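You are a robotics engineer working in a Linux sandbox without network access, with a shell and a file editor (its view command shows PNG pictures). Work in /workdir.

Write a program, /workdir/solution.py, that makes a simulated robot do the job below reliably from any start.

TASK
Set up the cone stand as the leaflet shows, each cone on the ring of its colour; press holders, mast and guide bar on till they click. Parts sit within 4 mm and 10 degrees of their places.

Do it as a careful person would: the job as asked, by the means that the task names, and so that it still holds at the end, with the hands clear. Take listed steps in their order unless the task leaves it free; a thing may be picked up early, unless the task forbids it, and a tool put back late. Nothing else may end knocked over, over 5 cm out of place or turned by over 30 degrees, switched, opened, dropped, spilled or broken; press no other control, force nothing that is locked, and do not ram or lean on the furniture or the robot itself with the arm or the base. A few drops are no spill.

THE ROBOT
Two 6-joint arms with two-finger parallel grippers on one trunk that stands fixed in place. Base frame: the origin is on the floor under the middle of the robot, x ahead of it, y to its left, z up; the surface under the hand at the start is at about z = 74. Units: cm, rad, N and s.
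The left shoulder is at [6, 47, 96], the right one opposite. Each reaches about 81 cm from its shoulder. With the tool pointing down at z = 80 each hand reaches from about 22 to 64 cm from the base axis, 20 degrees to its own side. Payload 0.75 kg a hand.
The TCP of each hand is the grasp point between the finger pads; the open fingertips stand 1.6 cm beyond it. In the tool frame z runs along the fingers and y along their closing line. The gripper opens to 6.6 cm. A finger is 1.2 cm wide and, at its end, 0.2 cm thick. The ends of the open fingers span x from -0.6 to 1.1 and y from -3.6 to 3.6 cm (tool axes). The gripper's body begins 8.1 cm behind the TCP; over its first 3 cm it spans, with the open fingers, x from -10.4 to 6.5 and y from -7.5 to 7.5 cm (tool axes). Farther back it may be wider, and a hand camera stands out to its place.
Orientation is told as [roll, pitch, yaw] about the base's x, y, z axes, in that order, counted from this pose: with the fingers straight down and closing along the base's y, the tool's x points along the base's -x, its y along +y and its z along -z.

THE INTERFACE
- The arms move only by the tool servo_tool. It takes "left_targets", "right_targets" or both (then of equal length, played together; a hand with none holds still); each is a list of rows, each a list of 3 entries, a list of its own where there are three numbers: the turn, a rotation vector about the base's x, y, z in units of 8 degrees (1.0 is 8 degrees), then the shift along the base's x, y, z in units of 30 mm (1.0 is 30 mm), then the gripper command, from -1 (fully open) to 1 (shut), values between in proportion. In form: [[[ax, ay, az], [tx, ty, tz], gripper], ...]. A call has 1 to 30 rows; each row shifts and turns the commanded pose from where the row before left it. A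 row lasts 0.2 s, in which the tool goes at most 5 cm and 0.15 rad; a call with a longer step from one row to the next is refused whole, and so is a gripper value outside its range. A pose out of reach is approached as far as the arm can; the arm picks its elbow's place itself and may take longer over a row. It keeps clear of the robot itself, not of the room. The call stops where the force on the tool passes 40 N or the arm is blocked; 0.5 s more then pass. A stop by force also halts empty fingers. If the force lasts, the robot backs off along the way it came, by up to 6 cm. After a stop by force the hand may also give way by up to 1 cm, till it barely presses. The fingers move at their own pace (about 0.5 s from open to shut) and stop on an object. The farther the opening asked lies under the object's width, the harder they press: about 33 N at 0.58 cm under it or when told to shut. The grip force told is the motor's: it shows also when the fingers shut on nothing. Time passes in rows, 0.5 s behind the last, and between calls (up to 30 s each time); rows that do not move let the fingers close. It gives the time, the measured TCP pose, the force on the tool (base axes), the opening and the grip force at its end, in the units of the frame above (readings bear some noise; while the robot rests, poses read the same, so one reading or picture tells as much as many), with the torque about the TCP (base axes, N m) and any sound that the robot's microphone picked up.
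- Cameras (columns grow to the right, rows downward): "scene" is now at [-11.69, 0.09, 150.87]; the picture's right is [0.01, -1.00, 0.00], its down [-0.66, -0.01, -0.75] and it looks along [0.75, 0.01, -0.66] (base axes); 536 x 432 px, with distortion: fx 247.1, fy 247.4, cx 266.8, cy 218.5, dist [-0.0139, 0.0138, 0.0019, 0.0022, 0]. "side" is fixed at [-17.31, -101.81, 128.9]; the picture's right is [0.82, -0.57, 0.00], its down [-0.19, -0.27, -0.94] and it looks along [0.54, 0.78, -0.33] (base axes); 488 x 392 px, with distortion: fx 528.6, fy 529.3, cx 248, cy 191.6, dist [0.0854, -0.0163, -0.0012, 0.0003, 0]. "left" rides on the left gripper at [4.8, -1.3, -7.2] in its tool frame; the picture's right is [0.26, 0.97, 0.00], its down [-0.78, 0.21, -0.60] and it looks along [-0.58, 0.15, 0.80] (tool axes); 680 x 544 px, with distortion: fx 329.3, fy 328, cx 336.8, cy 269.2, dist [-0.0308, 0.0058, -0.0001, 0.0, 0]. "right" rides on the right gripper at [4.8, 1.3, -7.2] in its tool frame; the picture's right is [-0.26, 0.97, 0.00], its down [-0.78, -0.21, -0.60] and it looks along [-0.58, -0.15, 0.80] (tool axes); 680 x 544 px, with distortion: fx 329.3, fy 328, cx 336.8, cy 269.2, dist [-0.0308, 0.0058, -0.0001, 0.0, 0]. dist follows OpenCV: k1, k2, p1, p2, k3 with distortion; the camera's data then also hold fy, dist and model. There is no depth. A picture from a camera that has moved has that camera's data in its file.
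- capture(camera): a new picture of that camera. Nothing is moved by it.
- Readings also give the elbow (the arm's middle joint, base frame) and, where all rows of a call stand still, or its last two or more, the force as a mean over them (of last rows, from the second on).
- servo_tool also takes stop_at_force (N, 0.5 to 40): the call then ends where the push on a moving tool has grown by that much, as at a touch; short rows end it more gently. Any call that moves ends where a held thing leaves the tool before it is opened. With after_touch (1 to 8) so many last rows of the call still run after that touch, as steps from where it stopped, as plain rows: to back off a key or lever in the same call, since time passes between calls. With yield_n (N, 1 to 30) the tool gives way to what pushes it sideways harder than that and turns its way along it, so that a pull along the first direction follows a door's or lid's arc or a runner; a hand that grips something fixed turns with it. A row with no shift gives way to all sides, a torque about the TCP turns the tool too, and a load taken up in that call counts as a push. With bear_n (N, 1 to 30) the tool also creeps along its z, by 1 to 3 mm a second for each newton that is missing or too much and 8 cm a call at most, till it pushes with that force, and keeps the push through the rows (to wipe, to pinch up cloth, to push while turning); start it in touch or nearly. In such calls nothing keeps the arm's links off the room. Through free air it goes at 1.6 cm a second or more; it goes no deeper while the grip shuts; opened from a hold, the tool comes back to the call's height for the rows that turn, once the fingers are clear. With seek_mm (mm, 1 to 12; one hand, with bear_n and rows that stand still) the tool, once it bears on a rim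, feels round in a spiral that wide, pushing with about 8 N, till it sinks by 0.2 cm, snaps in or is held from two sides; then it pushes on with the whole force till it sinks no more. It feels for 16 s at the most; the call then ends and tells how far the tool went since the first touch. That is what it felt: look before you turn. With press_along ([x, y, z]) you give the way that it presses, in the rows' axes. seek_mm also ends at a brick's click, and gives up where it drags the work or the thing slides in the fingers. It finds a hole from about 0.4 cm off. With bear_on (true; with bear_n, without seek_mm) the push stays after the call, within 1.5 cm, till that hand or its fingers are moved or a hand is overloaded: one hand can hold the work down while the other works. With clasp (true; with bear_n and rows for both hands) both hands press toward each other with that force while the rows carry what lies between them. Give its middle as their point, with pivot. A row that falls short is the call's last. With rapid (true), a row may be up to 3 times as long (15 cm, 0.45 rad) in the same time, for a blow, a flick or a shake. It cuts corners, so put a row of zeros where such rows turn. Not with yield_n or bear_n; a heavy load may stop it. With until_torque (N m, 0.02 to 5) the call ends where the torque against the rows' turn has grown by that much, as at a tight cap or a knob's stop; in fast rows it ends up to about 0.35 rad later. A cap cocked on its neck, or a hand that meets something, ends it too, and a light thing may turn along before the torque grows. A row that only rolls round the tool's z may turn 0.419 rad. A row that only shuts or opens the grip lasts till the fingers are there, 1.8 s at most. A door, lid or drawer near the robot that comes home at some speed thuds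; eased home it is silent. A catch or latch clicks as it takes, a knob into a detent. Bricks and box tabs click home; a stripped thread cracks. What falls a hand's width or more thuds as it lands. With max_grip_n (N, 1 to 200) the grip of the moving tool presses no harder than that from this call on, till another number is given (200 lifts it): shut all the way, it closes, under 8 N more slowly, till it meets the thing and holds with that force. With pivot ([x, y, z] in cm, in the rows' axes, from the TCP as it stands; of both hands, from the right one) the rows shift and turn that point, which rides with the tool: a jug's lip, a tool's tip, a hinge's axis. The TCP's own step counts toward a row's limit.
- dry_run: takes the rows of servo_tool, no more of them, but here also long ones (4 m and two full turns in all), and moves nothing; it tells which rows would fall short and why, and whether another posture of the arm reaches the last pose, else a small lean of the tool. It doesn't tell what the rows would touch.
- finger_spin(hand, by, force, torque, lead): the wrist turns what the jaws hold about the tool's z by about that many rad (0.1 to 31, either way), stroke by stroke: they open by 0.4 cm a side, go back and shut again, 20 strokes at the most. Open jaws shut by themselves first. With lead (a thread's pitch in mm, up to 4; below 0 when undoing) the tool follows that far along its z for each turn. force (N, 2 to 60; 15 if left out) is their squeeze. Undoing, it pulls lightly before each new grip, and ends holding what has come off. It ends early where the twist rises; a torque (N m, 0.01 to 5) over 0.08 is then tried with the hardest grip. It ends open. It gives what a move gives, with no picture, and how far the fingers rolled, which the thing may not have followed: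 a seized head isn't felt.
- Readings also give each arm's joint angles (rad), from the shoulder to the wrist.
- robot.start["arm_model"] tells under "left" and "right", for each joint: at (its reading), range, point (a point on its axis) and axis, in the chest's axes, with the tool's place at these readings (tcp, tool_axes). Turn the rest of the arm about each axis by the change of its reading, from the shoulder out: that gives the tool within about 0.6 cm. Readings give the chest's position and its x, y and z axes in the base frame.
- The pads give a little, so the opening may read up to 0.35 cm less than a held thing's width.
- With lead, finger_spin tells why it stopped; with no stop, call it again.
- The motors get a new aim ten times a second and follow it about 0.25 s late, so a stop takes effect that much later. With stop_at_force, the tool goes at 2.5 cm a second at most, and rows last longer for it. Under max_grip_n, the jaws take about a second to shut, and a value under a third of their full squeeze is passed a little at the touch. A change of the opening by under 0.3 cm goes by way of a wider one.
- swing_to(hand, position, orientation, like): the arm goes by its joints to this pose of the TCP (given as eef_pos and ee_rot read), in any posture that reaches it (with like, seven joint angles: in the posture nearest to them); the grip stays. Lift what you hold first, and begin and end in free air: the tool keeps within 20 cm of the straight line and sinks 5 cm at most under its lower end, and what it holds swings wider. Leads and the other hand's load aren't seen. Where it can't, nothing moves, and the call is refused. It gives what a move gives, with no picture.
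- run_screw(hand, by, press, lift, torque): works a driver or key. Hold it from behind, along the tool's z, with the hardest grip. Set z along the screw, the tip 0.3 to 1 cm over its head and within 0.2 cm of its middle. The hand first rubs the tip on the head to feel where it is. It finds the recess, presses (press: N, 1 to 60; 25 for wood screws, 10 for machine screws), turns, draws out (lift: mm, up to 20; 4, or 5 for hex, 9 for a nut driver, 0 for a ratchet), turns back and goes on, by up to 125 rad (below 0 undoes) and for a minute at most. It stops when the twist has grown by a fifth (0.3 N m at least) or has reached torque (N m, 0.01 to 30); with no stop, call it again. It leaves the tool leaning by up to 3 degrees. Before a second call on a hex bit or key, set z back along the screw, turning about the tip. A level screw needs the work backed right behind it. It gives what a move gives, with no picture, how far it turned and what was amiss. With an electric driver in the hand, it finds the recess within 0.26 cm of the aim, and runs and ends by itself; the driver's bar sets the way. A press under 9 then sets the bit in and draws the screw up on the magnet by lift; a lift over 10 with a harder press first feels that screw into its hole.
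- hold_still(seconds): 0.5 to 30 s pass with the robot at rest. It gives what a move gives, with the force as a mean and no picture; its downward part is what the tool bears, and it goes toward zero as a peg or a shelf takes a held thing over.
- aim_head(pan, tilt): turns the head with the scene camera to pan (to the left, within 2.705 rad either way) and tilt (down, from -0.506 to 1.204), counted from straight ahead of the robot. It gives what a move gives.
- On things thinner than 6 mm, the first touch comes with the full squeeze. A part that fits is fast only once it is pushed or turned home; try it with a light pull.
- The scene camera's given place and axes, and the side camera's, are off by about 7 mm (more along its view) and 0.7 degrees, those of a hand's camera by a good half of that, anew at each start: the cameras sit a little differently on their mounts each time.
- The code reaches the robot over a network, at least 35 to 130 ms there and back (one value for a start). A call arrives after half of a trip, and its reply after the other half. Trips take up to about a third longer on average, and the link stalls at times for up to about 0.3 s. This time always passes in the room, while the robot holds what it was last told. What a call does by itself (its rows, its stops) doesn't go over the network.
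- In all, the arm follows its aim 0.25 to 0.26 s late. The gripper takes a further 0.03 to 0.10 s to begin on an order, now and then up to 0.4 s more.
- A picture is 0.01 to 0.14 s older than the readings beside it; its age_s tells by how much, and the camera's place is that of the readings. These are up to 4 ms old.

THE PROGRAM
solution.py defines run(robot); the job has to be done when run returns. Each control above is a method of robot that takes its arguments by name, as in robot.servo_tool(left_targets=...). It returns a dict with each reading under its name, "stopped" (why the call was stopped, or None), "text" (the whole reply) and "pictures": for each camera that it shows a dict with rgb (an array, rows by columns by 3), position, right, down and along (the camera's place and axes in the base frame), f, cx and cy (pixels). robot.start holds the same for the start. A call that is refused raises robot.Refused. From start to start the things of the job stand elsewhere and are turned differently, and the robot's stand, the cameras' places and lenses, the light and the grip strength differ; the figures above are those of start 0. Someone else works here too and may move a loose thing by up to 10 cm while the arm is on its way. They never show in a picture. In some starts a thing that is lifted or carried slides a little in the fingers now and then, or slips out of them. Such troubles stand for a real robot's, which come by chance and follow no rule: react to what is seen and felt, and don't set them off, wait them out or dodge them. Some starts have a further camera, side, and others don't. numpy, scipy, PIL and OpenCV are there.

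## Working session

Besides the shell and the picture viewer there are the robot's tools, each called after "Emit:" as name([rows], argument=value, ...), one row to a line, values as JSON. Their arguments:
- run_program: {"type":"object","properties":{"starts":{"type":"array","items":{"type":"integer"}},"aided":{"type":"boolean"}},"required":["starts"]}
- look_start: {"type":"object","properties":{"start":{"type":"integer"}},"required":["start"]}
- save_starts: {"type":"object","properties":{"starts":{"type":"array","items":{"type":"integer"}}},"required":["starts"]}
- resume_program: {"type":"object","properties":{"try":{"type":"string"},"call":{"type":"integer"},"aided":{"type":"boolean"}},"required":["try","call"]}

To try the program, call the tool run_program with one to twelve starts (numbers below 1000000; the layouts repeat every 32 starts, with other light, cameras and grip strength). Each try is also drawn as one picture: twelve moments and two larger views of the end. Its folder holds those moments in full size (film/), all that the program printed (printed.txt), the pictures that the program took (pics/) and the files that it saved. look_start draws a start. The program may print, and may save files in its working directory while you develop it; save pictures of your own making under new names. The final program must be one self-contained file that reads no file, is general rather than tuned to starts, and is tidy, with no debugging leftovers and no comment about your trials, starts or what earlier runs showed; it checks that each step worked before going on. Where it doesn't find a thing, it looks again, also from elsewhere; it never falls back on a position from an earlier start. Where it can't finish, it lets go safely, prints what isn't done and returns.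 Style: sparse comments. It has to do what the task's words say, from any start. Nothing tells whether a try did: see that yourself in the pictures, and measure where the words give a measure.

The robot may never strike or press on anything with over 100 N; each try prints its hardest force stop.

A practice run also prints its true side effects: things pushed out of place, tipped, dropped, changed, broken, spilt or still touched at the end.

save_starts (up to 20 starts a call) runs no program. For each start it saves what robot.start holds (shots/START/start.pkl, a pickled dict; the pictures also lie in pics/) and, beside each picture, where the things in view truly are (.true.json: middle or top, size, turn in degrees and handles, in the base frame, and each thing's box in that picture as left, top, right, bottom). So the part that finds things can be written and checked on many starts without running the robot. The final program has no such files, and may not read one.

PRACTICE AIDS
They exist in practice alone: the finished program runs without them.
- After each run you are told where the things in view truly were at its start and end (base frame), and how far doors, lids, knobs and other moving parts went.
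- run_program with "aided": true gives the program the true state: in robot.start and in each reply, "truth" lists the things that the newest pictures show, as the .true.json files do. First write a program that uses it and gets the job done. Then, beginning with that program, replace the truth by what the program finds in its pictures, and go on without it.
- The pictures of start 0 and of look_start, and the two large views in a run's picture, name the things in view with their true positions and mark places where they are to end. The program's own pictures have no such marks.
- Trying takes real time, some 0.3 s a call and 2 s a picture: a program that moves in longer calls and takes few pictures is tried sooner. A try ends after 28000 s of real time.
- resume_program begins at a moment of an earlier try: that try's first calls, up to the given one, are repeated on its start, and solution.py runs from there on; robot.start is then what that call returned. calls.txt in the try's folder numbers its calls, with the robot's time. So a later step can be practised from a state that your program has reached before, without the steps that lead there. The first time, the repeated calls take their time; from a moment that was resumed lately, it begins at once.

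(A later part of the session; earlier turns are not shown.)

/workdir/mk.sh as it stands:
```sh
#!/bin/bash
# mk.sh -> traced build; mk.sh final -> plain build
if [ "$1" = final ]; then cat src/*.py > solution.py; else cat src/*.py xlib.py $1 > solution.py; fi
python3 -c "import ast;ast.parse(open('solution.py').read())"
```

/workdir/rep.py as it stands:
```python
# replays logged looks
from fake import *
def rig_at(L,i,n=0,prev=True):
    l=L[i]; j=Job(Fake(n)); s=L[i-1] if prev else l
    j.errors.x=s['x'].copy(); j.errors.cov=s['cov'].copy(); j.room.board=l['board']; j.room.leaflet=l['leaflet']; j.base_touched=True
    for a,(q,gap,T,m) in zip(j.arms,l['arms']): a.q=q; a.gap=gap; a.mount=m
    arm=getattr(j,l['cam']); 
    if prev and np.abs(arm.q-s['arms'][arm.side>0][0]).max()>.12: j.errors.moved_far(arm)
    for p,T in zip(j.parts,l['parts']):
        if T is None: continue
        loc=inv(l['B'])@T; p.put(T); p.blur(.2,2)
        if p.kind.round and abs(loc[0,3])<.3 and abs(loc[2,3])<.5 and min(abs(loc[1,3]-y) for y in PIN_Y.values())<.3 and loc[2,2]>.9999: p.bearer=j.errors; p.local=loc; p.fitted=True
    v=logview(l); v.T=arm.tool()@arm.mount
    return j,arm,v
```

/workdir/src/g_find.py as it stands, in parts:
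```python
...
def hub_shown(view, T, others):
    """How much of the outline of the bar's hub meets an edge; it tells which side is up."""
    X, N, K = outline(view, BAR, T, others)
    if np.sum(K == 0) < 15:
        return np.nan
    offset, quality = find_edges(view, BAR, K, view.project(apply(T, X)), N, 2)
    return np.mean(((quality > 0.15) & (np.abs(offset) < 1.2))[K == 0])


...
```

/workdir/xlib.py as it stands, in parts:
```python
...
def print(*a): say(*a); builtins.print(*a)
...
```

```bash
cd /workdir; cat src/i_job.py
```

```text
# ---------------------------------------------------------------- the job

PATIENCE = 7
HOVER = 0.9


class Job(Rig):
    def __init__(self, robot):
        super().__init__(robot)
        for cone, y in zip(self.cones, PIN_Y.values()):
            cone.seat = pose([0, y, 0.28])
        self.mast.seat, self.bar.seat = pose([0, 0, 0.2]), pose([0, 0, 0.2 + MAST_LENGTH - TIP_LENGTH])
        self.stages = [self.holders, self.cones, [self.mast], [self.bar]]
        self.current, self.offered, self.offers = None, set(), 0

    def seat(self, part):
        return self.errors.frame() @ part.seat

    def offset(self, part):
        return part.T[:3, 3] - self.seat(part)[:3, 3]

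    def askew(self, part):
        return part.kind.differ(part.T[:3, :3], self.seat(part)[:3, :3])

    def raised(self, part, height, aside=(0, 0)):
        """The tool's pose that has the part so far above its seat."""
        return shifted(self.seat(part), np.r_[aside, height]) @ inv(part.local)

    def clicked(self):
        return any(word in sound for sound in self.left.heard for word in ("snap", "click"))

    def wishes(self, arm, part):
        return rate_seats(self.room, arm, part, self.seat(part)).max(1)

    def choose_holder(self):
        """Pairs the loose holders with the free pins, and gives the one that is easiest to fit."""
        holders = [h for h in self.holders if not h.fitted]
        seats = [pose(y * EY) for y in PIN_Y.values() if not any(h.fitted and h.seat[1, 3] == y for h in self.holders)]
        scores = np.full((len(holders), len(seats)), -10.0)
        for arm in self.arms:
            here = np.array([rate_picks(self.room, arm, h).max(1) for h in holders])
            there = np.array([rate_seats(self.room, arm, holders[0], self.errors.frame() @ s).max(1) for s in seats])
            scores = np.maximum(scores, (here[:, None] + there).max(2))
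        scores -= [[np.linalg.norm(h.middle - apply(self.errors.frame(), s[:3, 3])) / 100 for s in seats] for h in holders]
        i, j = max(zip(*linear_sum_assignment(scores, maximize=True)), key=lambda pair: scores[pair])
        holders[i].seat = seats[j]
        return holders[i]

    def choose_cone(self):
        """The cone that the others, once fitted, would hamper most."""
        cones = [c for c in self.cones if not c.fitted]

        def hampered(cone):
            others = [(c.kind.solids, self.seat(c)) for c in cones if c is not cone]
            here, scores = np.array([rate_picks(self.room, arm, cone).max(1) for arm in self.arms]), []
            for more in ([], others):
                there = np.array([rate_seats(self.room, arm, cone, self.seat(cone), more).max(1) for arm in self.arms])
                scores.append(max((here + there).max(), here.max() + there.max() - 2.5, -1))
            return 1.05 * scores[0] - scores[1] - 0.02 * abs(cone.seat[1, 3])

        return max(cones, key=hampered)

    def choose_grip(self, part):
        """The arm and grip that get a part to its seat: at once, by way of the other hand, or with a stop between."""
        kind, options = part.kind, []
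        there = {arm: self.wishes(arm, part) for arm in self.arms}
        here = {arm: rate_picks(self.room, arm, part) for arm in self.arms}
        for arm in self.arms:
            here[arm] += 0.2 * min(part.mishaps, 4) * self.room.random.normal(size=here[arm].shape)
            for scores in (here[arm] + there[arm][:, None], here[arm] - 10):
                options += [(scores[g, k], arm, g, k) for g, k in best_first(scores, 1)]
        for arm in self.arms if kind is not HOLDER_KIND else ():
            for g, in best_first(np.where(kind.firm, here[arm].max(1), -np.inf), 48):
                k = here[arm][g].argmax()
                if here[arm][g, k] + there[arm.other].max() - 2 > max(option[0] for option in options) + 0.2:
                    plan = plan_handover(self.room, arm, part, kind.turns[k] @ kind.grips[g], there[arm.other])
                    if plan:
                        options.append((here[arm][g, k] + there[arm.other][plan[2]] - 2, arm, g, k))
        if not options:
            return None
        score, arm, g, k = max(options, key=lambda option: option[0])
        return score, arm, kind.turns[k] @ kind.grips[g]

    def take(self, arm, part, grip):
        """Grips a part, lying or held out, after a look from close by. False if it has to be planned anew."""
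        kind, planned = part.kind, part.T @ grip
        giver = part.bearer if part.bearer in self.arms else None
        arm.opening = kind.wide
        self.travel(arm, arm.solve(backed(planned, BACK)))
        view = self.look(arm, part)
        if view.found.get(part) is False and part.mishaps < 3:
            if giver:
                raise Trouble(f"{part.name} wasn't seen in the other hand")
            part.mishaps += 1
            self.lose(part)
        if self.room.unsure:
            self.identify(view, arm)
        if not part.known:
            return False
        goal = part.T @ grip
        miss = np.linalg.norm(between(planned, goal).reshape(2, 3), axis=1)
        way = arm.solve(np.array([backed(goal, d) for d in (0, 2, 4.5)]))
        if self.room.clearance(arm, way, arm.gap, self.room.obstacles([part])).min() < -0.4 \
                or (miss > ([2.5, 20 * DEG] if giver else [1.2, 10 * DEG])).any():
            return False
        self.slide(arm, backed(goal, 4.5), backed(goal, 1.2))
        self.slide(arm, goal, pace=0.6, free=kind.is_firm(grip))
        if arm.settle(goal, 0.3, 2) > 1.0:
            raise Trouble(f"the hand didn't get to {part.name}")
        arm.grip(0)
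        if arm.gap < 0.25:
            arm.grip(kind.wide)
            if not giver:
                self.lose(part)
            raise Trouble(f"the hand missed {part.name}")
        part.put(part.T, arm)
        part.local[1, 3] -= apply(part.local, apply(grip, PINCH))[1]
        part.blur(0.25, 3)
        arm.load, self.offers = part, 0
        if giver:
            giver.load = None
            giver.grip(kind.wide)
            self.slide(giver, backed(giver.tool(), 5))
        else:
            self.slide(arm, shifted(arm.tool(), (kind.entry + 2 if part in self.offered else 4.5) * EZ))
        self.offered.discard(part)
        self.check(arm, True)
        return True

    def pick(self, part):
        """Takes a part, or else a neighbour that is in the way of the fingers."""
        choice = self.choose_grip(part)
        if choice:
            _, arm, grip = choice
            self.park(arm.other)
            return self.take(arm, part, grip)
        near = [p for p in self.parts if p.loose and p is not part and distances([(p.kind.solids, p.T)], part.middle, 20) < 9]
        for other in sorted(near, key=lambda p: np.linalg.norm(p.middle - part.middle)):
            for arm in self.arms:
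                for g, k in best_first(rate_picks(self.room, arm, other), 1):
                    self.park(arm.other)
                    return self.take(arm, other, other.kind.turns[k] @ other.kind.grips[g])
        self.lose(part)
        raise Trouble(f"no grip on {part.name}")

    def release(self, arm, part, T, bearer=None):
        arm.send([arm.q] * 2)
        arm.grip(max(part.kind.narrow, min(arm.gap + 1.5, OPEN)))
        arm.load = None
        part.put(T, bearer)
        self.slide(arm, backed(arm.tool(), 4.5), pace=0.8)

    def set_down(self, arm, part):
        """Puts a part down in a free place, if possible one from which it can go straight to its seat."""
        there = {a: self.wishes(a, part) for a in self.arms} if part is self.current else {arm: np.zeros(1)}
        held, taker = part.local, max(there, key=lambda a: there[a].max() + (a is arm))
        for lean in (0, 0.25, 0.5, 0.9):
            rests = plan_rests(self.room, arm, part, taker, lean)
            if rests:
                break
        else:
            raise Trouble(f"no place to put {part.name} down")

        def worth(T):
            part.put(T)
            return max((rate_picks(self.room, a, part) + there[a][:, None]).max() for a in there)

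        T = max(rests, key=worth)
        part.mishaps += 1
        part.bearer, part.local = arm, held
        self.park(arm.other)
        self.travel(arm, arm.solve(shifted(T @ inv(held), 4 * EZ)))
        self.look(arm)
        self.slide(arm, shifted(T @ inv(part.local), 0.8 * EZ))
        self.slide(arm, shifted(T @ inv(part.local), -0.25 * EZ), pace=0.4, free=False)
        part.blur(0.3, 3)
        self.release(arm, part, T)

    def hand_over(self, giver, part):
        """Passes a part to the other hand so that it can be fitted from there. False if there is no such way."""
        kind, taker = part.kind, giver.other
        if kind is HOLDER_KIND or not kind.is_firm(inv(part.local)):
            return False
        self.park(taker)
        plan = plan_handover(self.room, giver, part, inv(part.local), self.wishes(taker, part))
        if plan is None and np.isfinite(self.wishes(giver, part)).any():
            plan = plan_handover(self.room, giver, part, inv(part.local), np.where(kind.firm, kind.likings, -np.inf))
        if plan is None:
            return False
        _, q, g, k = plan
        self.travel(giver, q)
        self.look(giver)
        if not self.take(taker, part, kind.turns[k] @ kind.grips[g]):
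            raise Trouble(f"{part.name} wasn't where the other hand expected it")
        return True

    def watch(self, arm, part, aslant):
        """Brings the free hand's camera before the place where the part meets its seat."""
        B, mouth = self.errors.frame(), self.seat(part)[:3, 3] + part.kind.entry * EZ
        points = mouth + np.concatenate([ring(0.7, z, n=4) for z in (-0.5, 1, 2.5)])
        if part is self.bar:
            along = (1, 1.2 * arm.side, -0.75) if aslant else (1, 0, -0.4)
        else:
            along = (1, 0.5 * arm.side, -1.3) if aslant else (1, 0, -0.4)
            rings = sorted(PIN_Y.values(), key=lambda y: abs(y - part.seat[1, 3]))[:2]
            points = np.r_[points, apply(B, np.concatenate([ring(3.4, 0, y, 6) for y in rings]))]
        lowered = arm.other.solve(self.raised(part, 0))
        self.travel(arm, self.viewpoint(arm, points, 17, along, 3, lowered))

    def aligned(self, arm, part):
        """Looks at the held part and its seat. False unless both were seen."""
        view = self.look(arm)
        if part is not self.bar:
            return bool(view.base and view.found.get(part))
        seen = self.measure(self.mast, view, arm, [(0.12, 0.1), (0.5, 0.1)], 0.68)
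        part.seat[:2, 3] = apply(self.mast.local, MAST_LENGTH * EZ)[:2]
        return bool(seen and view.found.get(part))

    def lower(self, arm, part, aside):
        """Lowers the part into the mouth of its seat by the shoulder alone, so that no other joint's play spoils the aim."""
        for left in range(6, -1, -1):
            miss, J = self.offset(part) - np.r_[aside, part.kind.entry], arm.jacobian(part.T[:3, 3])[:3, :3]
            rise = J[:, 1] / J[2, 1]
            if not left or np.linalg.norm(miss - miss[2] * rise) < (0.14 if part.kind.round else 0.09):
                break
            step = np.linalg.solve(J, HOVER * rise - miss)
            self.check(arm, arm.follow([arm.q + np.r_[step * (np.abs(step) > JITTER[:3] / 2), 0, 0, 0]]))
        goal = arm.q - (miss[2] + 0.8) / J[2, 1] * np.eye(6)[1]
        self.check(arm, arm.follow(stretch(arm.q, goal, 0.3 * DEG)[1:], free=False))
        for force in (4, 8):
            if not self.clicked() and self.offset(part)[2] > part.kind.entry - 0.55:
                self.check(arm, arm.push(arm.q, force, part.T[:3, 3]))

    def enter(self, arm, part):
        """Brings the part over its seat and into the mouth of it. Gives the arm whose camera watches."""
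        kind, eye = part.kind, arm
        if part is self.bar:
            self.settle_in(self.mast)
        self.travel(arm, arm.solve(self.raised(part, kind.entry + 2)))
        for attempt, aside in enumerate(((0, 0), (0, 0), (0, 0), (0.25, 0), (-0.25, 0), (0, 0.2), (0, -0.2))):
            seen = self.aligned(arm, part) and kind.round and part.mishaps + attempt < 2
            for aslant in (True, False):
                if not (seen and kind.round):
                    eye = arm.other
                    self.watch(eye, part, aslant)
                    seen = self.aligned(eye, part) or seen
            if self.base_lost:
                raise Trouble("the base isn't where it was")
            if not seen and part.mishaps < 2:
                raise Trouble(f"{part.name} wasn't seen over its seat")
            if self.askew(part) > 20 * DEG:
                raise Trouble(f"{part.name} has turned in the hand")
            self.offered.add(part)
            self.base_touched = True
            self.slide(arm, self.raised(part, kind.entry + HOVER + 0.1, aside), pace=0.6)
            if not kind.round:
                self.aligned(eye, part)
            self.lower(arm, part, aside)
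            self.errors.doubt_base(0.15, 0.4)
            if self.clicked():
                return eye
            self.aligned(eye, part)
            miss = self.offset(part)
            if miss[2] < kind.entry - 0.4 and np.hypot(*miss[:2]) < 0.7 and self.askew(part) < 12 * DEG:
                return eye
            self.slide(arm, shifted(arm.tool(), (kind.entry + 1.6 - miss[2]) * EZ), pace=0.6, free=False)
        raise Trouble(f"{part.name} didn't find its seat")

    def resists(self, arm, part):
        """Whether a part that is all the way home stays there under a light pull."""
        height = self.offset(part)[2]
        if abs(height) > 0.17:
            return False
        self.check(arm, arm.push(arm.q, -5, part.T[:3, 3]))
        return self.offset(part)[2] < height + 0.15

    def press(self, arm, part, eye):
        """Pushes straight down, harder each time, till the part is home. True if it is fast there."""
        kind = part.kind
        aside = lambda: self.offset(part)[:2] * (not kind.round)
        self.slide(arm, self.raised(part, min(0.3 * kind.clicks, self.offset(part)[2]), aside()), pace=0.45, free=False)
        for force in (4, 8, 13, 19, 26) if kind.clicks else (3, 7):
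            if self.clicked() or (not kind.clicks and self.offset(part)[2] < 0.15):
                break
            if force > 10:
                arm.send([arm.q] * 2)
                if self.aligned(eye, part) and force > 15 and self.resists(arm, part):
                    return True
            if self.offset(part)[2] < -0.7 or self.askew(part) > 12 * DEG:
                break
            self.check(arm, arm.push(arm.solve(self.raised(part, 0, aside())), force, part.T[:3, 3]))
        return self.clicked()

    def insert(self, arm, part):
        kind = part.kind
        self.park(arm.other)
        arm.heard.clear()
        try:
            eye = self.enter(arm, part)
            fast = self.clicked() or self.press(arm, part, eye)
        except Trouble:
            fast = kind.clicks and self.clicked()
            if not fast:
                raise
        self.errors.doubt_base(*((0.5, 1.2) if kind.clicks else (0.2, 0.5)))
        if kind.clicks and not fast:
            part.blur(0.5, 4)
            raise Trouble(f"{part.name} didn't click")
        part.fitted = kind.clicks
        self.release(arm, part, self.seat(part), self.errors)
        self.settle_in(part)
        if not (kind.clicks or self.inspect(part, arm)):
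            raise Trouble(f"{part.name} doesn't sit right")

    def settle_in(self, part):
        part.put(self.seat(part), self.errors)
        part.cov = None
        part.blur(0.1, 0.7)

    def inspect(self, part, arm=None):
        """Looks at a seat. A part found there is fitted if it is a cone that sits right, and else counts as loose."""
        part.fitted = False
        seat = self.seat(part)
        for attempt in range(0 if arm else 1, 3):
            self.settle_in(part)
            if attempt:
                arm = self.right if (seat[1, 3] < 0) == (attempt == 1) else self.left
                self.park(arm.other)
                view = self.view(arm, apply(seat, part.kind.shell[::2, :3]), 14 + part.kind.length / 2, (1, 0.3 * arm.side, -0.5), part)
            else:
                view = self.look(arm, part)
            miss = self.offset(part)
            if view.found[part] and not part.kind.clicks and np.hypot(*miss[:2]) < 0.55 and miss[2] < 0.4 \
                    and angle(part.T[:3, 2], EZ) < 7 * DEG:
                self.settle_in(part)
                part.fitted = True
                return True
            if view.found[part] and attempt:
                part.put(part.T)
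                return False
        self.offered.discard(part)
        self.lose(part)
        return False

    def deliver(self, arm, part):
        """Does the next thing with a held part."""
        self.look(arm)
        self.offers += 1
        if part is not self.current or self.offers > 3:
            return self.set_down(arm, part)
        turn = best_turn(self.room, arm, part, self.seat(part)) if part.kind.is_steady(inv(part.local)) else None
        if turn is not None:
            part.seat = part.seat @ turn
            self.insert(arm, part)
        elif not self.hand_over(arm, part):
            self.set_down(arm, part)

    def withdraw(self, arm):
        """Gets a hand out of a tight place after a step has failed."""
        if arm.load and arm.gap < 0.25:
            self.lose(arm.load)
        part, T = arm.load, arm.tool()
        grip, shell = (inv(part.local), part.kind.shell) if part else (None, None)
        if self.room.clearance(arm, arm.q[None], arm.gap, self.room.bodies([part]), grip, shell)[0] > 1:
            return
        if not part and arm.gap < 3:
            arm.grip(3)
        for way in [backed(T, 6)] * (part is None) + [shifted(T, 6 * EZ), shifted(T, 4 * EZ)]:
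            if arm.ease(arm.solve(way)) > -0.25:
                arm.follow(arm.line(way, 0.8), free=False)
                return

    def review(self):
        """Checks that the cones are still on; their place is all that holds them."""
        scene = self.overview()
        for cone in self.cones:
            if filled(scene, cone.pieces, cone.T, self.around(cone)) < 0.6:
                self.inspect(cone)
        for arm in self.arms:
            self.park(arm)
        return all(cone.fitted for cone in self.cones)

    def step(self):
        """Does the next thing that is due. True when all is done."""
        stage = next((stage for stage in self.stages if not all(p.fitted for p in stage)), None)
        holding = [arm for arm in self.arms if arm.load]
        gone = [part for part in self.offered if not part.known]
        if self.room.board is None or self.base_lost:
            self.find_base()
        elif holding:
            self.deliver(holding[0], holding[0].load)
        elif gone:
            self.inspect(gone[0])
        elif stage is None:
            return self.review()
        elif self.room.unsure or not all(part.known for part in stage):
            self.search(stage)
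        else:
            self.current = self.choose_holder() if stage is self.holders else self.choose_cone() if stage is self.cones else stage[0]
            self.pick(self.current)
        return False

    def work(self):
        for arm in self.arms:
            self.calibrate(arm)
        failures = 0
        for _ in range(110):
            count = sum(part.fitted for part in self.parts)
            try:
                if self.step():
                    return
                failures *= sum(part.fitted for part in self.parts) <= count
            except Exception as trouble:
                print("Trouble:", trouble)
                failures += 1
                if self.current:
                    self.current.mishaps += 1
                for arm in self.arms:
                    self.withdraw(arm)
                if failures > PATIENCE:
                    return

    def finish(self):
        """Puts down what is still held and takes the hands away."""
        self.current = None
        for arm in self.arms:
            for _ in range(3):
                try:
                    if arm.load:
                        self.set_down(arm, arm.load)
                    self.park(arm)
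                    break
                except Exception as trouble:
                    print("Trouble:", trouble)
                    self.withdraw(arm)


def run(robot):
    job = Job(robot)
    try:
        job.work()
    finally:
        job.finish()
    undone = [part.name for part in job.parts if not part.fitted]
    print("Not fitted: " + ", ".join(undone) if undone else "The cone stand is set up.")
```

```bash
cd /workdir; cat src/d_arm.py
```

```text
# ---------------------------------------------------------------- arms

UPPER, BEND, FORE, HAND = 30.585, 0.19596, 30.0, 19.97
LOWEST = np.array([-2.9, -1.7, 0.45, -2.97, 0.17, -2.97])
HIGHEST = np.array([2.9, 1.17, 2.95, 2.97, 2.1, 2.97])
STIFFNESS = np.array([70, 250, 290, 40, 110, 20.0])
PLAY = np.array([0.14, 0.85, 0.41, 0.18, 0.12, 0.12]) * DEG
SAG = np.array([0, -0.69, 0.45, 0, 0, 0]) * DEG
SAG_BY_LEVER = np.array([0, 0.034, 0, 0.055, 0.032, 0]) * DEG
JITTER = np.array([0.1, 0.16, 0.2, 0.25, 0.2, 0.25]) * DEG
UNSURE_COMMAND = np.r_[[0.5] * 3, [0.7 * DEG] * 3]
OPEN = 6.6
HAND_BODY = [Piece(block(*box), "any") for box in (
    (both(2.2), both(7.5), (-7.3, -10.2)), ((-10.4, 6.5), both(2.4), (-7.5, -13)), (both(3), both(3), (-10, -23)))]


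class Trouble(Exception):
    pass


def forward(side, q):
    """Tool poses and elbows, seen from the shoulder, for joint angles q (..., 6)."""
    waist = about(2, side * q[..., 0])
    fore = waist @ about(1, q[..., 1] + q[..., 2])
    elbow = UPPER * (waist @ about(1, q[..., 1] + BEND))[..., 2]
    R = fore @ about(2, side * q[..., 3]) @ about(1, q[..., 4]) @ about(2, side * q[..., 5])
    return pose(elbow + FORE * fore[..., 2] + HAND * R[..., 2], R), elbow


def inverse(side, T):
    """Joint angles with the wrist bent forward; beyond reach the elbow comes out straight."""
    wrist = T[..., :3, 3] - HAND * T[..., :3, 2]
    heading, span = np.arctan2(wrist[..., 1], wrist[..., 0]), np.linalg.norm(wrist, axis=-1)
    bend = np.arccos(np.clip((span ** 2 - UPPER ** 2 - FORE ** 2) / (2 * UPPER * FORE), -1, 1))
    lean = np.arccos(wrist[..., 2] / span) - np.arctan2(FORE * np.sin(bend), UPPER + FORE * np.cos(bend))
    W = np.swapaxes(about(2, heading) @ about(1, lean + bend), -1, -2) @ T[..., :3, :3]
    return np.stack([side * heading, lean - BEND, bend + BEND, side * np.arctan2(W[..., 1, 2], W[..., 0, 2]),
                     np.arccos(np.clip(W[..., 2, 2], -1, 1)), side * np.arctan2(W[..., 2, 1], -W[..., 2, 0])], -1)


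class Errors:
    """One Kalman filter for where the base stands and for what each arm's readings get wrong."""

    # Per arm: joint offsets, the shoulder's shift and lean, the tool's shift, and a rest that holds only nearby.
    ARM = np.r_[np.array([1, 1.5, 1.5, 2, 2.5, 3]) * DEG, 1.3, 1.3, 0.7, [0.15 * DEG] * 2, [0.06] * 3,
                [0.07] * 3, [0.15 * DEG] * 3]
    DRIFT = np.r_[[0.03 * DEG] * 6, [0.02] * 3, [0] * 11]

    def __init__(self):
        self.x = np.zeros(43)
        self.cov = np.diag(np.r_[0, 0, 0, self.ARM, self.ARM] ** 2)

    def frame(self):
        return pose([self.x[0], self.x[1], BASE_Z], about(2, self.x[2]))

    def place_base(self, T, shift, twist):
        self.x[:3] = T[0, 3], T[1, 3], np.arctan2(T[1, 0], T[0, 0])
        self.doubt_base(shift, twist)

    def doubt_base(self, shift, twist):
        self.cov[:3, :3] += np.diag([shift, shift, twist * DEG]) ** 2

    def moved_far(self, arm):
        rest = arm.slots[14:]
        self.x[rest], self.cov[rest], self.cov[:, rest] = 0, 0, 0
        self.cov[rest, rest] = self.ARM[14:] ** 2
        self.cov[arm.slots, arm.slots] += self.DRIFT ** 2

    def slopes(self, arm, seen):
        """How far the base, at that pose in the tool frame, is from its place, and how that depends on the state."""
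        miss, H = between(self.frame(), arm.tool() @ seen), np.zeros((6, len(self.x)))
        for i in np.r_[:3, arm.slots]:
            self.x[i] += 1e-4
            H[:, i] = (between(self.frame(), arm.tool() @ seen) - miss) * 1e4
            self.x[i] -= 1e-4
        return miss, H

    def base_cov(self, arm):
        _, H = self.slopes(arm, inv(arm.tool()) @ self.frame())
        return H @ self.cov @ H.T

    def learn(self, arm, base, doubt):
        seen, before = inv(arm.tool()) @ base, self.x.copy()
        for _ in range(3):
            miss, H = self.slopes(arm, seen)
            miss = miss + H @ (before - self.x)
            weight = np.linalg.inv(H @ self.cov @ H.T + doubt)
            gain = self.cov @ H.T @ weight
            self.x = before - gain @ miss
        if miss @ weight @ miss > 50:
            self.x = before
            return False
        self.cov = self.cov - gain @ H @ self.cov
        return True


def hand_balls(side, gap):
    """Balls that fill the hand; the last column is the room that each wants beyond its radius."""
    finger = np.array([[x, y + gap / 2, z, r, room] for z, xs, y, r, room in (
        (1.35, (0.05, 0.55), 0.13, 0.27, 0), (0.7, (-0.15, 0.6), 0.33, 0.38, 0), (-0.1, (-0.35, 0.65), 0.55, 0.5, 0.05),
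        (-1.2, (-0.6, 0.7), 0.85, 0.65, 0.1), (-2.5, (-0.9, 0.8), 1.2, 0.85, 0.2), (-4, (-1.3, 1.1), 1.55, 1.05, 0.3),
        (-6, (-1.8, 0, 1.9), 1.75, 1.3, 0.4)) for x in xs])
    body = [[x, y, -8.9, 1.8, 0.8] for x in both(1.4) for y in (-6.2, -3.2, 3.2, 6.2)] + [[0, 0, z, 3.4, 0.9] for z in (-10, -13, -17, -21)]
    cameras = [[5.4, 1.3 * side, -8.1, 1.7, 0.6], [3.3, 0, -9.5, 1.7, 0.6], [-8.2, 0, -11.2, 3, 0.6], [-5, 0, -11, 3.3, 0.8]]
    return np.r_[finger, finger * [1, -1, 1, 1, 1], cameras, body]


class Arm:
    """One arm. Joint angles are as read; poses are true ones, by errors learnt from views of the base."""

    def __init__(self, robot, name, errors):
        self.robot, self.name, self.side = robot, name, 1 if name == "right" else -1
        self.shoulder = np.array(robot.start["chest position"], float) + [5.99, -47.0 * self.side, 0]
        self.errors, self.slots = errors, np.arange(20) + (23 if self.side > 0 else 3)
        self.sag, self.play = SAG, PLAY
        self.drive_cov = np.diag(np.r_[UNSURE_COMMAND, JITTER, 0.25 * PLAY]) ** 2
        self.opening = OPEN
        self.heard = []
        self.read(robot.start)
        self.aim = self.q.copy()
        self.gain = 1.0
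        self.mount = self.other = self.load = self.stopped = None

    def read(self, reply):
        R = Rotation.from_euler("xyz", reply[self.name + "_ee_rot"]).as_matrix() @ np.diag([-1.0, 1, -1])
        self.told = pose(reply[self.name + "_eef_pos"], R)
        coarse = np.delete(reply[self.name + "_joint angles"], 2)
        fine = inverse(self.side, shifted(self.told, -self.shoulder))
        self.q = coarse + np.clip((fine - coarse) / 2, -0.06 * DEG, 0.06 * DEG)
        self.gap = reply[self.name + "_finger_gap"]

    @property
    def span(self):
        return max(self.gap, self.opening)

    def corrections(self):
        e = self.errors.x[self.slots]
        return e[:6], pose(self.shoulder + e[6:9], turn(np.r_[e[9:11], 0])), pose(e[11:14] + e[14:17], turn(e[17:]))

    def tool(self, q=None):
        offsets, foot, tip = self.corrections()
        return foot @ forward(self.side, (self.q if q is None else q) + offsets)[0] @ tip

    frame = tool

    def solve(self, T):
        offsets, foot, tip = self.corrections()
        return inverse(self.side, inv(foot) @ T @ inv(tip)) - offsets

    def ease(self, q):
        """How far (1 at most) joint angles are from a limit, a straight elbow and a straight wrist."""
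        true = q + self.corrections()[0]
        room = np.minimum(np.minimum(q, true) - LOWEST, HIGHEST - q)
        return np.minimum(room.min(-1) / 0.35, 1)

    def balls(self, q, gap, grip=None, shell=None):
        """Centres (poses, balls, 3) and radii of the balls that fill the arm and what it carries."""
        offsets, foot, _ = self.corrections()
        T, hand = self.tool(q), hand_balls(self.side, gap)
        points, radii = hand[:, :3], hand[:, 3] + hand[:, 4]
        if shell is not None:
            points, radii = np.r_[points, apply(inv(grip), shell[:, :3])], np.r_[radii, shell[:, 3]]
        elbow = apply(foot, forward(self.side, q + offsets)[1])
        wrist = T[:, :3, 3] - HAND * T[:, :3, 2]
        links = [elbow + k * (wrist - elbow) for k in np.linspace(0, 0.85, 6)] + [(elbow + foot[:3, 3]) / 2]
        return np.concatenate([apply(T, points), np.stack(links, 1)], 1), np.r_[radii, 6.5, 6.5, 5, 4.5, 4.5, 4.5, 5]

    def cover(self):
        """Pieces, in the tool frame, that may hide things from the other hand's camera."""
        return finger_model(self.gap)[1] + HAND_BODY

    def commanded(self, q):
        """The poses to command so that the joints, sagging under the hand's weight, come to rest at q."""
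        height = lambda q: forward(self.side, q)[0][..., 2, :] @ [0, 0, -10, 1]
        levers = (height(q)[:, None] - height(q[:, None] + 1e-4 * np.eye(6))) * 1e4
        return forward(self.side, q - self.sag - SAG_BY_LEVER * levers)[0]

    def rows_for(self, aims, opening):
        rows, last = [], self.aim
        for aim in aims:
            for parts in range(1, 40):
                T = self.commanded(np.linspace(last, aim, parts + 1))
                steps = np.array([between(a, b) for a, b in zip(T, T[1:])])
                if (np.linalg.norm(steps.reshape(-1, 2, 3), axis=2) < [4.6, 0.14]).all():
                    break
            for step, q in zip(steps, np.linspace(last, aim, parts + 1)[1:]):
                rows.append(([list(step[3:] / (8 * DEG)), list(step[:3] / 3), 1 - opening / (OPEN / 2)], q))
            last = aim
        return rows

    def send(self, aims):
        """Plays joint aims. False if the arm was stopped or fell short."""
        rows = self.rows_for(aims, self.opening)
        for first in range(0, len(rows), 30):
            part = rows[first:first + 30]
            reply = self.robot.servo_tool(**{self.name + "_targets": [row for row, _ in part]})
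            self.hear(reply)
            self.aim = part[-1][1]
            self.stopped = reply["stopped"]
            if self.stopped or any("out of reach" in key for key in reply):
                self.hear(self.robot.hold_still(seconds=1.5))
                self.aim = self.q.copy()
                self.drive_cov[:6, :6] += np.diag(UNSURE_COMMAND) ** 2
                return False
        return True

    def hear(self, reply):
        self.read(reply)
        self.other.read(reply)
        self.heard += [str(reply["heard"])] if reply.get("heard") else []

    def follow(self, path, free=True):
        """Moves through joint waypoints, aiming past them by each joint's play, and eases off at the end."""
        aims, last, start, way = [], self.q, self.q, np.zeros(6)
        for q in path:
            way = np.where(np.abs(q - last) > JITTER / 3, np.sign(q - last), way)
            if not aims:
                aims.append(last + way * self.play)
            aims.append(q + way * self.play)
            last = q
        resting = (way == 0) * np.clip(self.aim - start, -2 * JITTER, 2 * JITTER)
        if not self.send(np.array(aims + [aims[-1], aims[-1], last]) + resting):
            return False
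        travel = np.abs(self.q - start).max()
        self.drive_cov += np.diag(np.r_[np.zeros(6), JITTER * (0.1 + 0.4 * travel), PLAY * (0.01 + 0.05 * travel)]) ** 2
        if free and way.any():
            self.learn_drive(self.q - last, way)
        return True

    def learn_drive(self, miss, way):
        """A Kalman step for where the commanded pose truly stands, and for each joint's sag and play."""
        command = np.linalg.solve(self.jacobian(self.tool()[:3, 3]), block_diag(np.eye(3), self.told[:3, :3]))
        H = np.c_[command, np.eye(6), -np.diag(way)][way != 0]
        miss, weight = miss[way != 0], np.linalg.inv(H @ self.drive_cov @ H.T + np.diag(JITTER[way != 0]) ** 2)
        if miss @ weight @ miss > 60:
            self.drive_cov[:6, :6] += np.diag(UNSURE_COMMAND) ** 2
            return
        gain = self.drive_cov @ H.T @ weight
        offset, sag, play = (gain @ miss).reshape(3, 6)
        self.aim, self.sag = self.aim + command @ offset + sag, self.sag + sag
        self.play = np.clip(self.play + play, 0, 2 * DEG)
        self.drive_cov = self.drive_cov - gain @ H @ self.drive_cov

    def jacobian(self, point):
        """How a point that rides with the hand shifts and turns with each joint."""
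        T = pose(point)
        moved = self.tool(self.q + 1e-5 * np.eye(6)) @ inv(self.tool()) @ T
        return np.stack([between(T, M) for M in moved], 1) * 1e5

    def push(self, q, force, point):
        """Aims so far past the joints q that the hand, if held up there, bears straight down on the point."""
        strain = self.jacobian(point)[2] * -force / 100 / STIFFNESS
        aim = q + strain + np.clip(2 * strain, -self.play, self.play)
        return self.send(list(np.linspace(self.aim, aim, 4)[1:]) + [aim] * 3)

    def line(self, goal, pace, start=None):
        """Joint waypoints along the straight way to a pose, pace cm apart."""
        start = self.tool() if start is None else start
        way = between(start, goal)
        count = int(max(np.linalg.norm(way[:3]) / pace, np.linalg.norm(way[3:]) / (0.04 * pace))) + 1
        return self.solve(np.array([nudge(start, way * k / count) for k in range(1, count + 1)]))

    def settle(self, goal, within, tries=3):
        """Corrects the hand's place till the readings show it there; gives what is left (cm)."""
        for left in range(tries, -1, -1):
            miss = between(self.tool(), goal)
            miss = np.linalg.norm(miss[:3]) + 6 * np.linalg.norm(miss[3:])
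            if miss < within or not left or not self.follow([self.solve(goal)]):
                return miss

    def grip(self, opening):
        self.opening = opening
        self.send([self.aim] * 3)

    def capture(self):
        view = View(self.robot.capture(camera=self.name)["pictures"][self.name], self.gain)
        view.T = self.mount
        view.paint(view.blocked, finger_model(self.gap)[1], np.eye(4))
        view.blocked = cv2.dilate(view.blocked, np.ones((7, 7), np.uint8))
        view.T = self.tool() @ self.mount
        return view
```

```bash
cd /workdir; cat rf.py | head -60; cat fall.sh faults.sh
```

```text
from rep import *
out=[]
for run in sys.argv[1].split(','):
    L=log(run); n=int(run.split('start')[1])%32
    for i,l in enumerate(L):
        T=l['parts'][9]
        t=[t for t in l['truth'] if 'guide' in t['name']]
        if l['tool'] is None or T is None or not t: continue
        tilt=np.degrees(angle(T[:3,2],EZ))
        if abs(t[0]['tilt']-90)<8 : ok=True
        else: ok=(tilt<90)==(t[0]['tilt']<90)
        if not ok: T=T@UPSIDE_DOWN
        j,arm,v=rig_at(L,i,n,False); p=j.bar; o=j.around(p,arm)
        if v.depth(T[:3,3])>35: continue
        holder=min(j.arms,key=lambda a:min(s.distance(apply(inv(T),apply(a.tool(),PINCH))) for s in p.kind.solids))
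        held=min(s.distance(apply(inv(T),apply(holder.tool(),PINCH))) for s in p.kind.solids)<1.2 and holder.gap<2
        r=[]
        for S in (T,T@UPSIDE_DOWN):
            f=search_model(v,BAR,S,spread(.4,8),o,8); X,N,K=outline(v,BAR,f.T,o); r+=[hub_shown(v,f.T,o),f.support,(K==0).sum()]
        out.append(('own' if held and holder is arm else 'obs' if held else 'lie',run,i,ok,*r))
pickle.dump(out,open(sys.argv[2],'wb'))
#!/bin/bash
export OMP_NUM_THREADS=1 OPENBLAS_NUM_THREADS=1
timeout 560 python3 fake.py $(seq -s, 0 2 31) $1 > v/f0.txt 2>&1 & timeout 560 python3 fake.py $(seq -s, 1 2 31) $1 > v/f1.txt 2>&1; wait; cat v/f0.txt v/f1.txt | grep '^[0-9]' | sort -n | sed 's/hol://g' | cut -c1-230 | head -34
#!/bin/bash
export OMP_NUM_THREADS=1 OPENBLAS_NUM_THREADS=1
timeout 560 python3 fault.py $1 $3 $4 > v/f0.txt 2>&1 & timeout 560 python3 fault.py $2 $3 $4 > v/f1.txt 2>&1; wait; cat v/f0.txt v/f1.txt | sed 's/hol://g' | cut -c1-${5:-700} | head -40
```

```bash
cd /workdir; ls v/*.pkl | head -20; ls runs | tr '\n' ' ' | cut -c1-2500
```

```text
v/r1.pkl
v/r2.pkl
003_start4 004_start0 005_start25 005_start5 006_start25 007_start0 008_start0 009_start0 009_start25 010_start0 011_start25 012_start25 013_start0 013_start14 013_start29 013_start4 014_start1 014_start11 014_start14 014_start17 014_start20 014_start28 014_start3 014_start5 014_start6 014_start9 015_start0 016_start0 017_start0 018_start0 019_start0 020_start14 021_start0 021_start14 022_start14 022_start15 022_start29 022_start4 023_start14 023_start15 023_start26 023_start6 024_start1 024_start17 024_start28 024_start29 024_start4 024_start8 025_start10 025_start11 025_start13 025_start2 025_start20 025_start21 025_start24 025_start3 025_start31 025_start5 025_start7 025_start9 026_start3 
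```

```bash
cd /workdir; cat > rfs.py <<'E'
import pickle,numpy as np
o=pickle.load(open('v/r1.pkl','rb'))+pickle.load(open('v/r2.pkl','rb'))
print(len(o))
# r: kind,run,i,ok, hub_true, sup_true, n_true, hub_flip, sup_flip, n_flip
for nmin,least in ((15,0),(25,0),(15,.75),(15,.8),(25,.75),(20,.75)):
    bad=0;mend=0;tot=0
    for k,run,i,ok,h,s,n,hf,sf,nf in o:
        if not(n>=nmin and nf>=nmin): continue
        tot+=1
        if h<.8 and hf>max(h+.2,least) and sf>s-.05: bad+=1
        if hf<.8 and h>max(hf+.2,least) and s>sf-.05: mend+=1
    print(nmin,least,'tot',tot,'false',bad,'mend',mend)
E
python3 rfs.py 2>&1 | tail
```

```text
823
15 0 tot 204 false 1 mend 170
25 0 tot 139 false 0 mend 125
15 0.75 tot 204 false 1 mend 130
15 0.8 tot 204 false 1 mend 122
25 0.75 tot 139 false 0 mend 101
20 0.75 tot 165 false 1 mend 111
```

```bash
cd /workdir; sed -i 's/if np.sum(K == 0) < 15:/if np.sum(K == 0) < 25:/' src/g_find.py; cp -r src src_old8; ./mk.sh; ./fall.sh 0 2>&1 | cut -c1-150 | tail -34
```

```text
0 [58.   0.5] OK   L5.4 R5.2 L5.2 R5.1 red:R5.4 gre:L5.2 blu:L3.1 HAND yel:R2.8 HAND mas:L1.8 HAND [14,65,e0.9] gui:L1.1 HAND [-3x,90,e1.0] | (0.3, 't
1 [43.  -9.5] OK   L5.4 R5.4 L5.4 R5.4 gre:L5.4 red:R5.4 yel:R4.0 blu:L3.0 HAND mas:R2.5 [14,55,e1.0] gui:R4.5 [0,10,e1.0] | (-0.12, 'insert right the
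2 [53.  -4.5] OK   L5.4 R5.4 R5.4 L5.2 gre:L5.4 red:R4.9 blu:L2.8 HAND yel:R2.1 HAND mas:R2.6 [14,55,e0.6] gui:R3.1 [-3,40,e0.6] | (0.28, 'take right 
3 [48.   5.5] OK   R5.4 L5.4 L5.4 R5.4 red:R5.3 gre:L5.3 blu:L5.1 yel:R2.7 HAND mas:L2.9 [14,70,e1.0] gui:L3.6 [-3,30,e1.0] | (0.25, 'take left the gu
4 [53.  -4.5] OK   R5.4 L5.4 R5.4 L5.3 gre:L5.4 red:R5.3 yel:L5.2 blu:L1.6 HAND mas:R2.6 [14,55,e0.6] gui:L0.4 HAND [3,40,e0.7] | (0.38, 'take left th
5 [48.   0.5] OK   R5.4 L5.4 L5.4 R5.4 yel:R5.0 blu:L5.1 red:R5.3 gre:L2.3 HAND mas:R2.7 [17,70,e0.9] gui:L4.1 [3,40,e1.0] | (0.37, 'take right the ma
6 [58.   0.5] OK   R5.4 L5.4 L5.1 R5.1 red:R5.4 gre:L5.2 blu:L3.1 HAND yel:R2.8 HAND mas:L1.7 HAND [14,65,e0.9] gui:R0.9 HAND [-3x,90,e1.0] | (0.13, '
7 [53.   5.5] OK   L5.4 L5.4 R5.4 R5.2 blu:L5.2 gre:L5.2 red:R5.2 yel:R2.7 HAND mas:L2.4 HAND [16,55,e1.0] gui:L3.6 [3,40,e0.8] | (0.38, 'take left th
8 [53.   5.5] OK   R5.4 L5.4 L5.4 R5.2 blu:L5.2 gre:L5.4 red:R5.2 yel:R-0.5 HAND mas:L2.3 HAND [17,55,e1.0] gui:L3.6 [3,40,e0.8] | (0.04, 'take right 
9 [53.  -9.5] OK   L5.3 R5.4 R5.4 R5.3 gre:L4.8 red:R5.3 yel:R5.1 blu:L3.3 HAND mas:R2.9 [14,55,e0.9] gui:R3.7 [-3,40,e1.0] | (0.27, 'take right the b
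10 [48.  -9.5] OK   R5.4 L5.4 R5.4 R5.3 gre:L5.3 red:R5.4 yel:R5.3 blu:R5.3 mas:R2.8 [14,55,e1.0] gui:R4.3 [0,40,e1.0] | (-0.07, 'insert right the gui
11 [58.  -4.5] OK   R5.4 L5.3 R4.7 L4.8 yel:R4.9 red:R4.8 gre:L4.7 blu:R5.1 mas:R1.9 HAND [16,55,e0.8] gui:L0.7 HAND [3x,90,e0.9] | (0.25, 'take left 
12 [53.  -4.5] OK   R5.4 L5.4 R5.4 L5.3 yel:R5.1 gre:L5.3 red:R5.1 blu:L3.0 HAND mas:R2.6 [14,55,e0.6] gui:R3.0 [3,40,e0.6] | (0.28, 'take right the g
13 [53.   5.5] OK   R5.4 L5.4 L5.4 R5.2 blu:L5.2 gre:L5.3 yel:L5.2 red:R1.6 HAND mas:L2.4 HAND [16,55,e1.0] gui:L3.4 [-3,40,e0.8] | (0.31, 'take left 
14 [58.   5.5] OK   L5.4 L5.4 R5.0 R4.4 blu:L4.9 gre:L5.4 red:R4.6 yel:L5.2 mas:L1.8 HAND [17,65,e0.7] gui:L0.9 HAND [3x,90,e1.0] | (0.13, 'take left 
15 [53.   0.5] OK   L5.4 R5.4 L5.4 R5.3 blu:L4.9 gre:L5.4 red:R5.3 yel:L4.9 mas:R2.0 HAND [16,45,e1.0] gui:R-9.7 DOWN gui:R1.3 HAND [-3x,90,e1.0] | (-
16 [53.   0.5] OK   R5.4 L5.4 R5.4 L5.4 blu:L4.9 yel:R4.7 gre:L5.3 red:R5.2 mas:R2.0 HAND [16,75,e1.0] gui:L1.2 HAND [-3x,90,e1.0] | (0.3, 'take left 
17 [53.   0.5] OK   R5.4 R5.4 L5.4 L5.4 blu:L4.9 yel:R4.7 gre:L5.3 red:R5.3 mas:R2.0 HAND [17,55,e1.0] gui:L-9.0 DOWN gui:L1.4 HAND [-3x,90,e1.0] | (0
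18 [53.   5.5] OK   L5.4 L5.4 R5.4 R4.9 blu:L5.2 gre:L5.3 red:R5.2 yel:L5.0 mas:L2.3 HAND [16,55,e1.0] gui:L3.6 [3,40,e0.8] | (0.38, 'take left the ma
19 [53.   5.5] OK   L5.4 L5.4 R5.3 R4.1 blu:L5.2 gre:L5.3 red:R5.2 yel:L5.2 mas:L2.3 HAND [17,55,e1.0] gui:L3.6 [3,40,e0.8] | (0.38, 'take left the ma
20 [48.   0.5] OK   L5.4 R5.4 L5.4 R5.4 blu:L5.1 gre:L5.4 red:R5.3 yel:L5.4 mas:R2.7 [17,70,e0.9] gui:L1.4 HAND [3x,90,e1.0] | (0.1, 'take left the gu
21 [58.   0.5] OK   R5.4 L5.4 R5.1 L5.1 red:R5.3 gre:L5.3 blu:R4.8 yel:R3.0 HAND mas:R1.7 HAND [17,65,e1.0] gui:L1.1 HAND [-3x,90,e1.0] | (0.27, 'take
22 [53.  -4.5] OK   R5.4 R5.4 L5.3 L5.3 yel:R5.1 red:R5.3 gre:L5.3 blu:L2.8 HAND mas:R2.6 [14,55,e0.6] gui:R3.4 [-3,40,e0.6] | (0.39, 'take right the 
23 [53.   5.5] OK   L5.4 R5.5 L5.3 L5.3 blu:L5.2 gre:L5.3 red:R5.2 yel:L5.2 mas:L2.4 HAND [16,55,e1.0] gui:L3.6 [3,40,e0.8] | (0.38, 'take left the ma
24 [53.   5.5] OK   L5.4 R5.4 L5.4 R4.8 blu:L5.2 red:R5.0 gre:L1.5 HAND yel:R3.0 HAND mas:L2.4 HAND [17,55,e1.0] gui:L3.6 [3,40,e0.8] | (0.38, 'take l
25 [53.   0.5] OK   L5.4 R5.4 L5.4 R5.4 blu:L4.9 gre:L5.4 red:R5.3 yel:L4.9 mas:R2.0 HAND [16,55,e1.0] gui:L1.2 HAND [-3x,90,e1.0] | (0.3, 'take left 
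26 [53.  -4.5] OK   L5.4 R5.4 L5.2 R5.3 yel:R5.1 red:R5.3 gre:L5.3 blu:L2.7 HAND mas:R2.6 [14,55,e0.6] gui:R0.3 [-3,40,e0.6] | (-0.21, 'take right the
27 [53.   5.5] OK   L5.4 L5.4 R5.4 R5.2 blu:L5.2 gre:L5.3 red:R5.0 yel:R2.0 HAND mas:L2.4 HAND [16,65,e0.9] gui:L3.6 [3,40,e0.8] | (0.38, 'take left t
28 [53.  10.5] OK   R5.3 L5.4 L5.4 L5.4 red:R5.3 gre:L5.3 blu:L5.2 yel:R0.4 HAND mas:L3.0 [14,70,e1.0] gui:L-9.4 DOWN gui:L3.9 [3,40,e1.0] | (-0.07, '
29 [53.   5.5] OK   L5.4 R5.4 L5.4 R5.2 blu:L5.2 red:R5.0 gre:L2.2 HAND yel:R-0.6 HAND mas:L2.4 HAND [16,65,e0.9] gui:R1.0 HAND [-3,40,e0.9] | (-0.09,
30 [53.   5.5] OK   L5.4 R5.4 L5.4 R5.2 blu:L5.2 gre:L5.3 red:R5.2 yel:R3.0 HAND mas:L2.3 HAND [17,65,e1.0] gui:L3.6 [3,40,e0.8] | (0.38, 'take left t
31 [48.   5.5] OK   L5.4 R5.4 L5.4 R5.4 red:R5.3 yel:R4.5 gre:L5.3 blu:L2.6 HAND mas:L2.9 [14,70,e1.0] gui:L4.2 [0,40,e1.0] | (-0.06, 'insert left the
```

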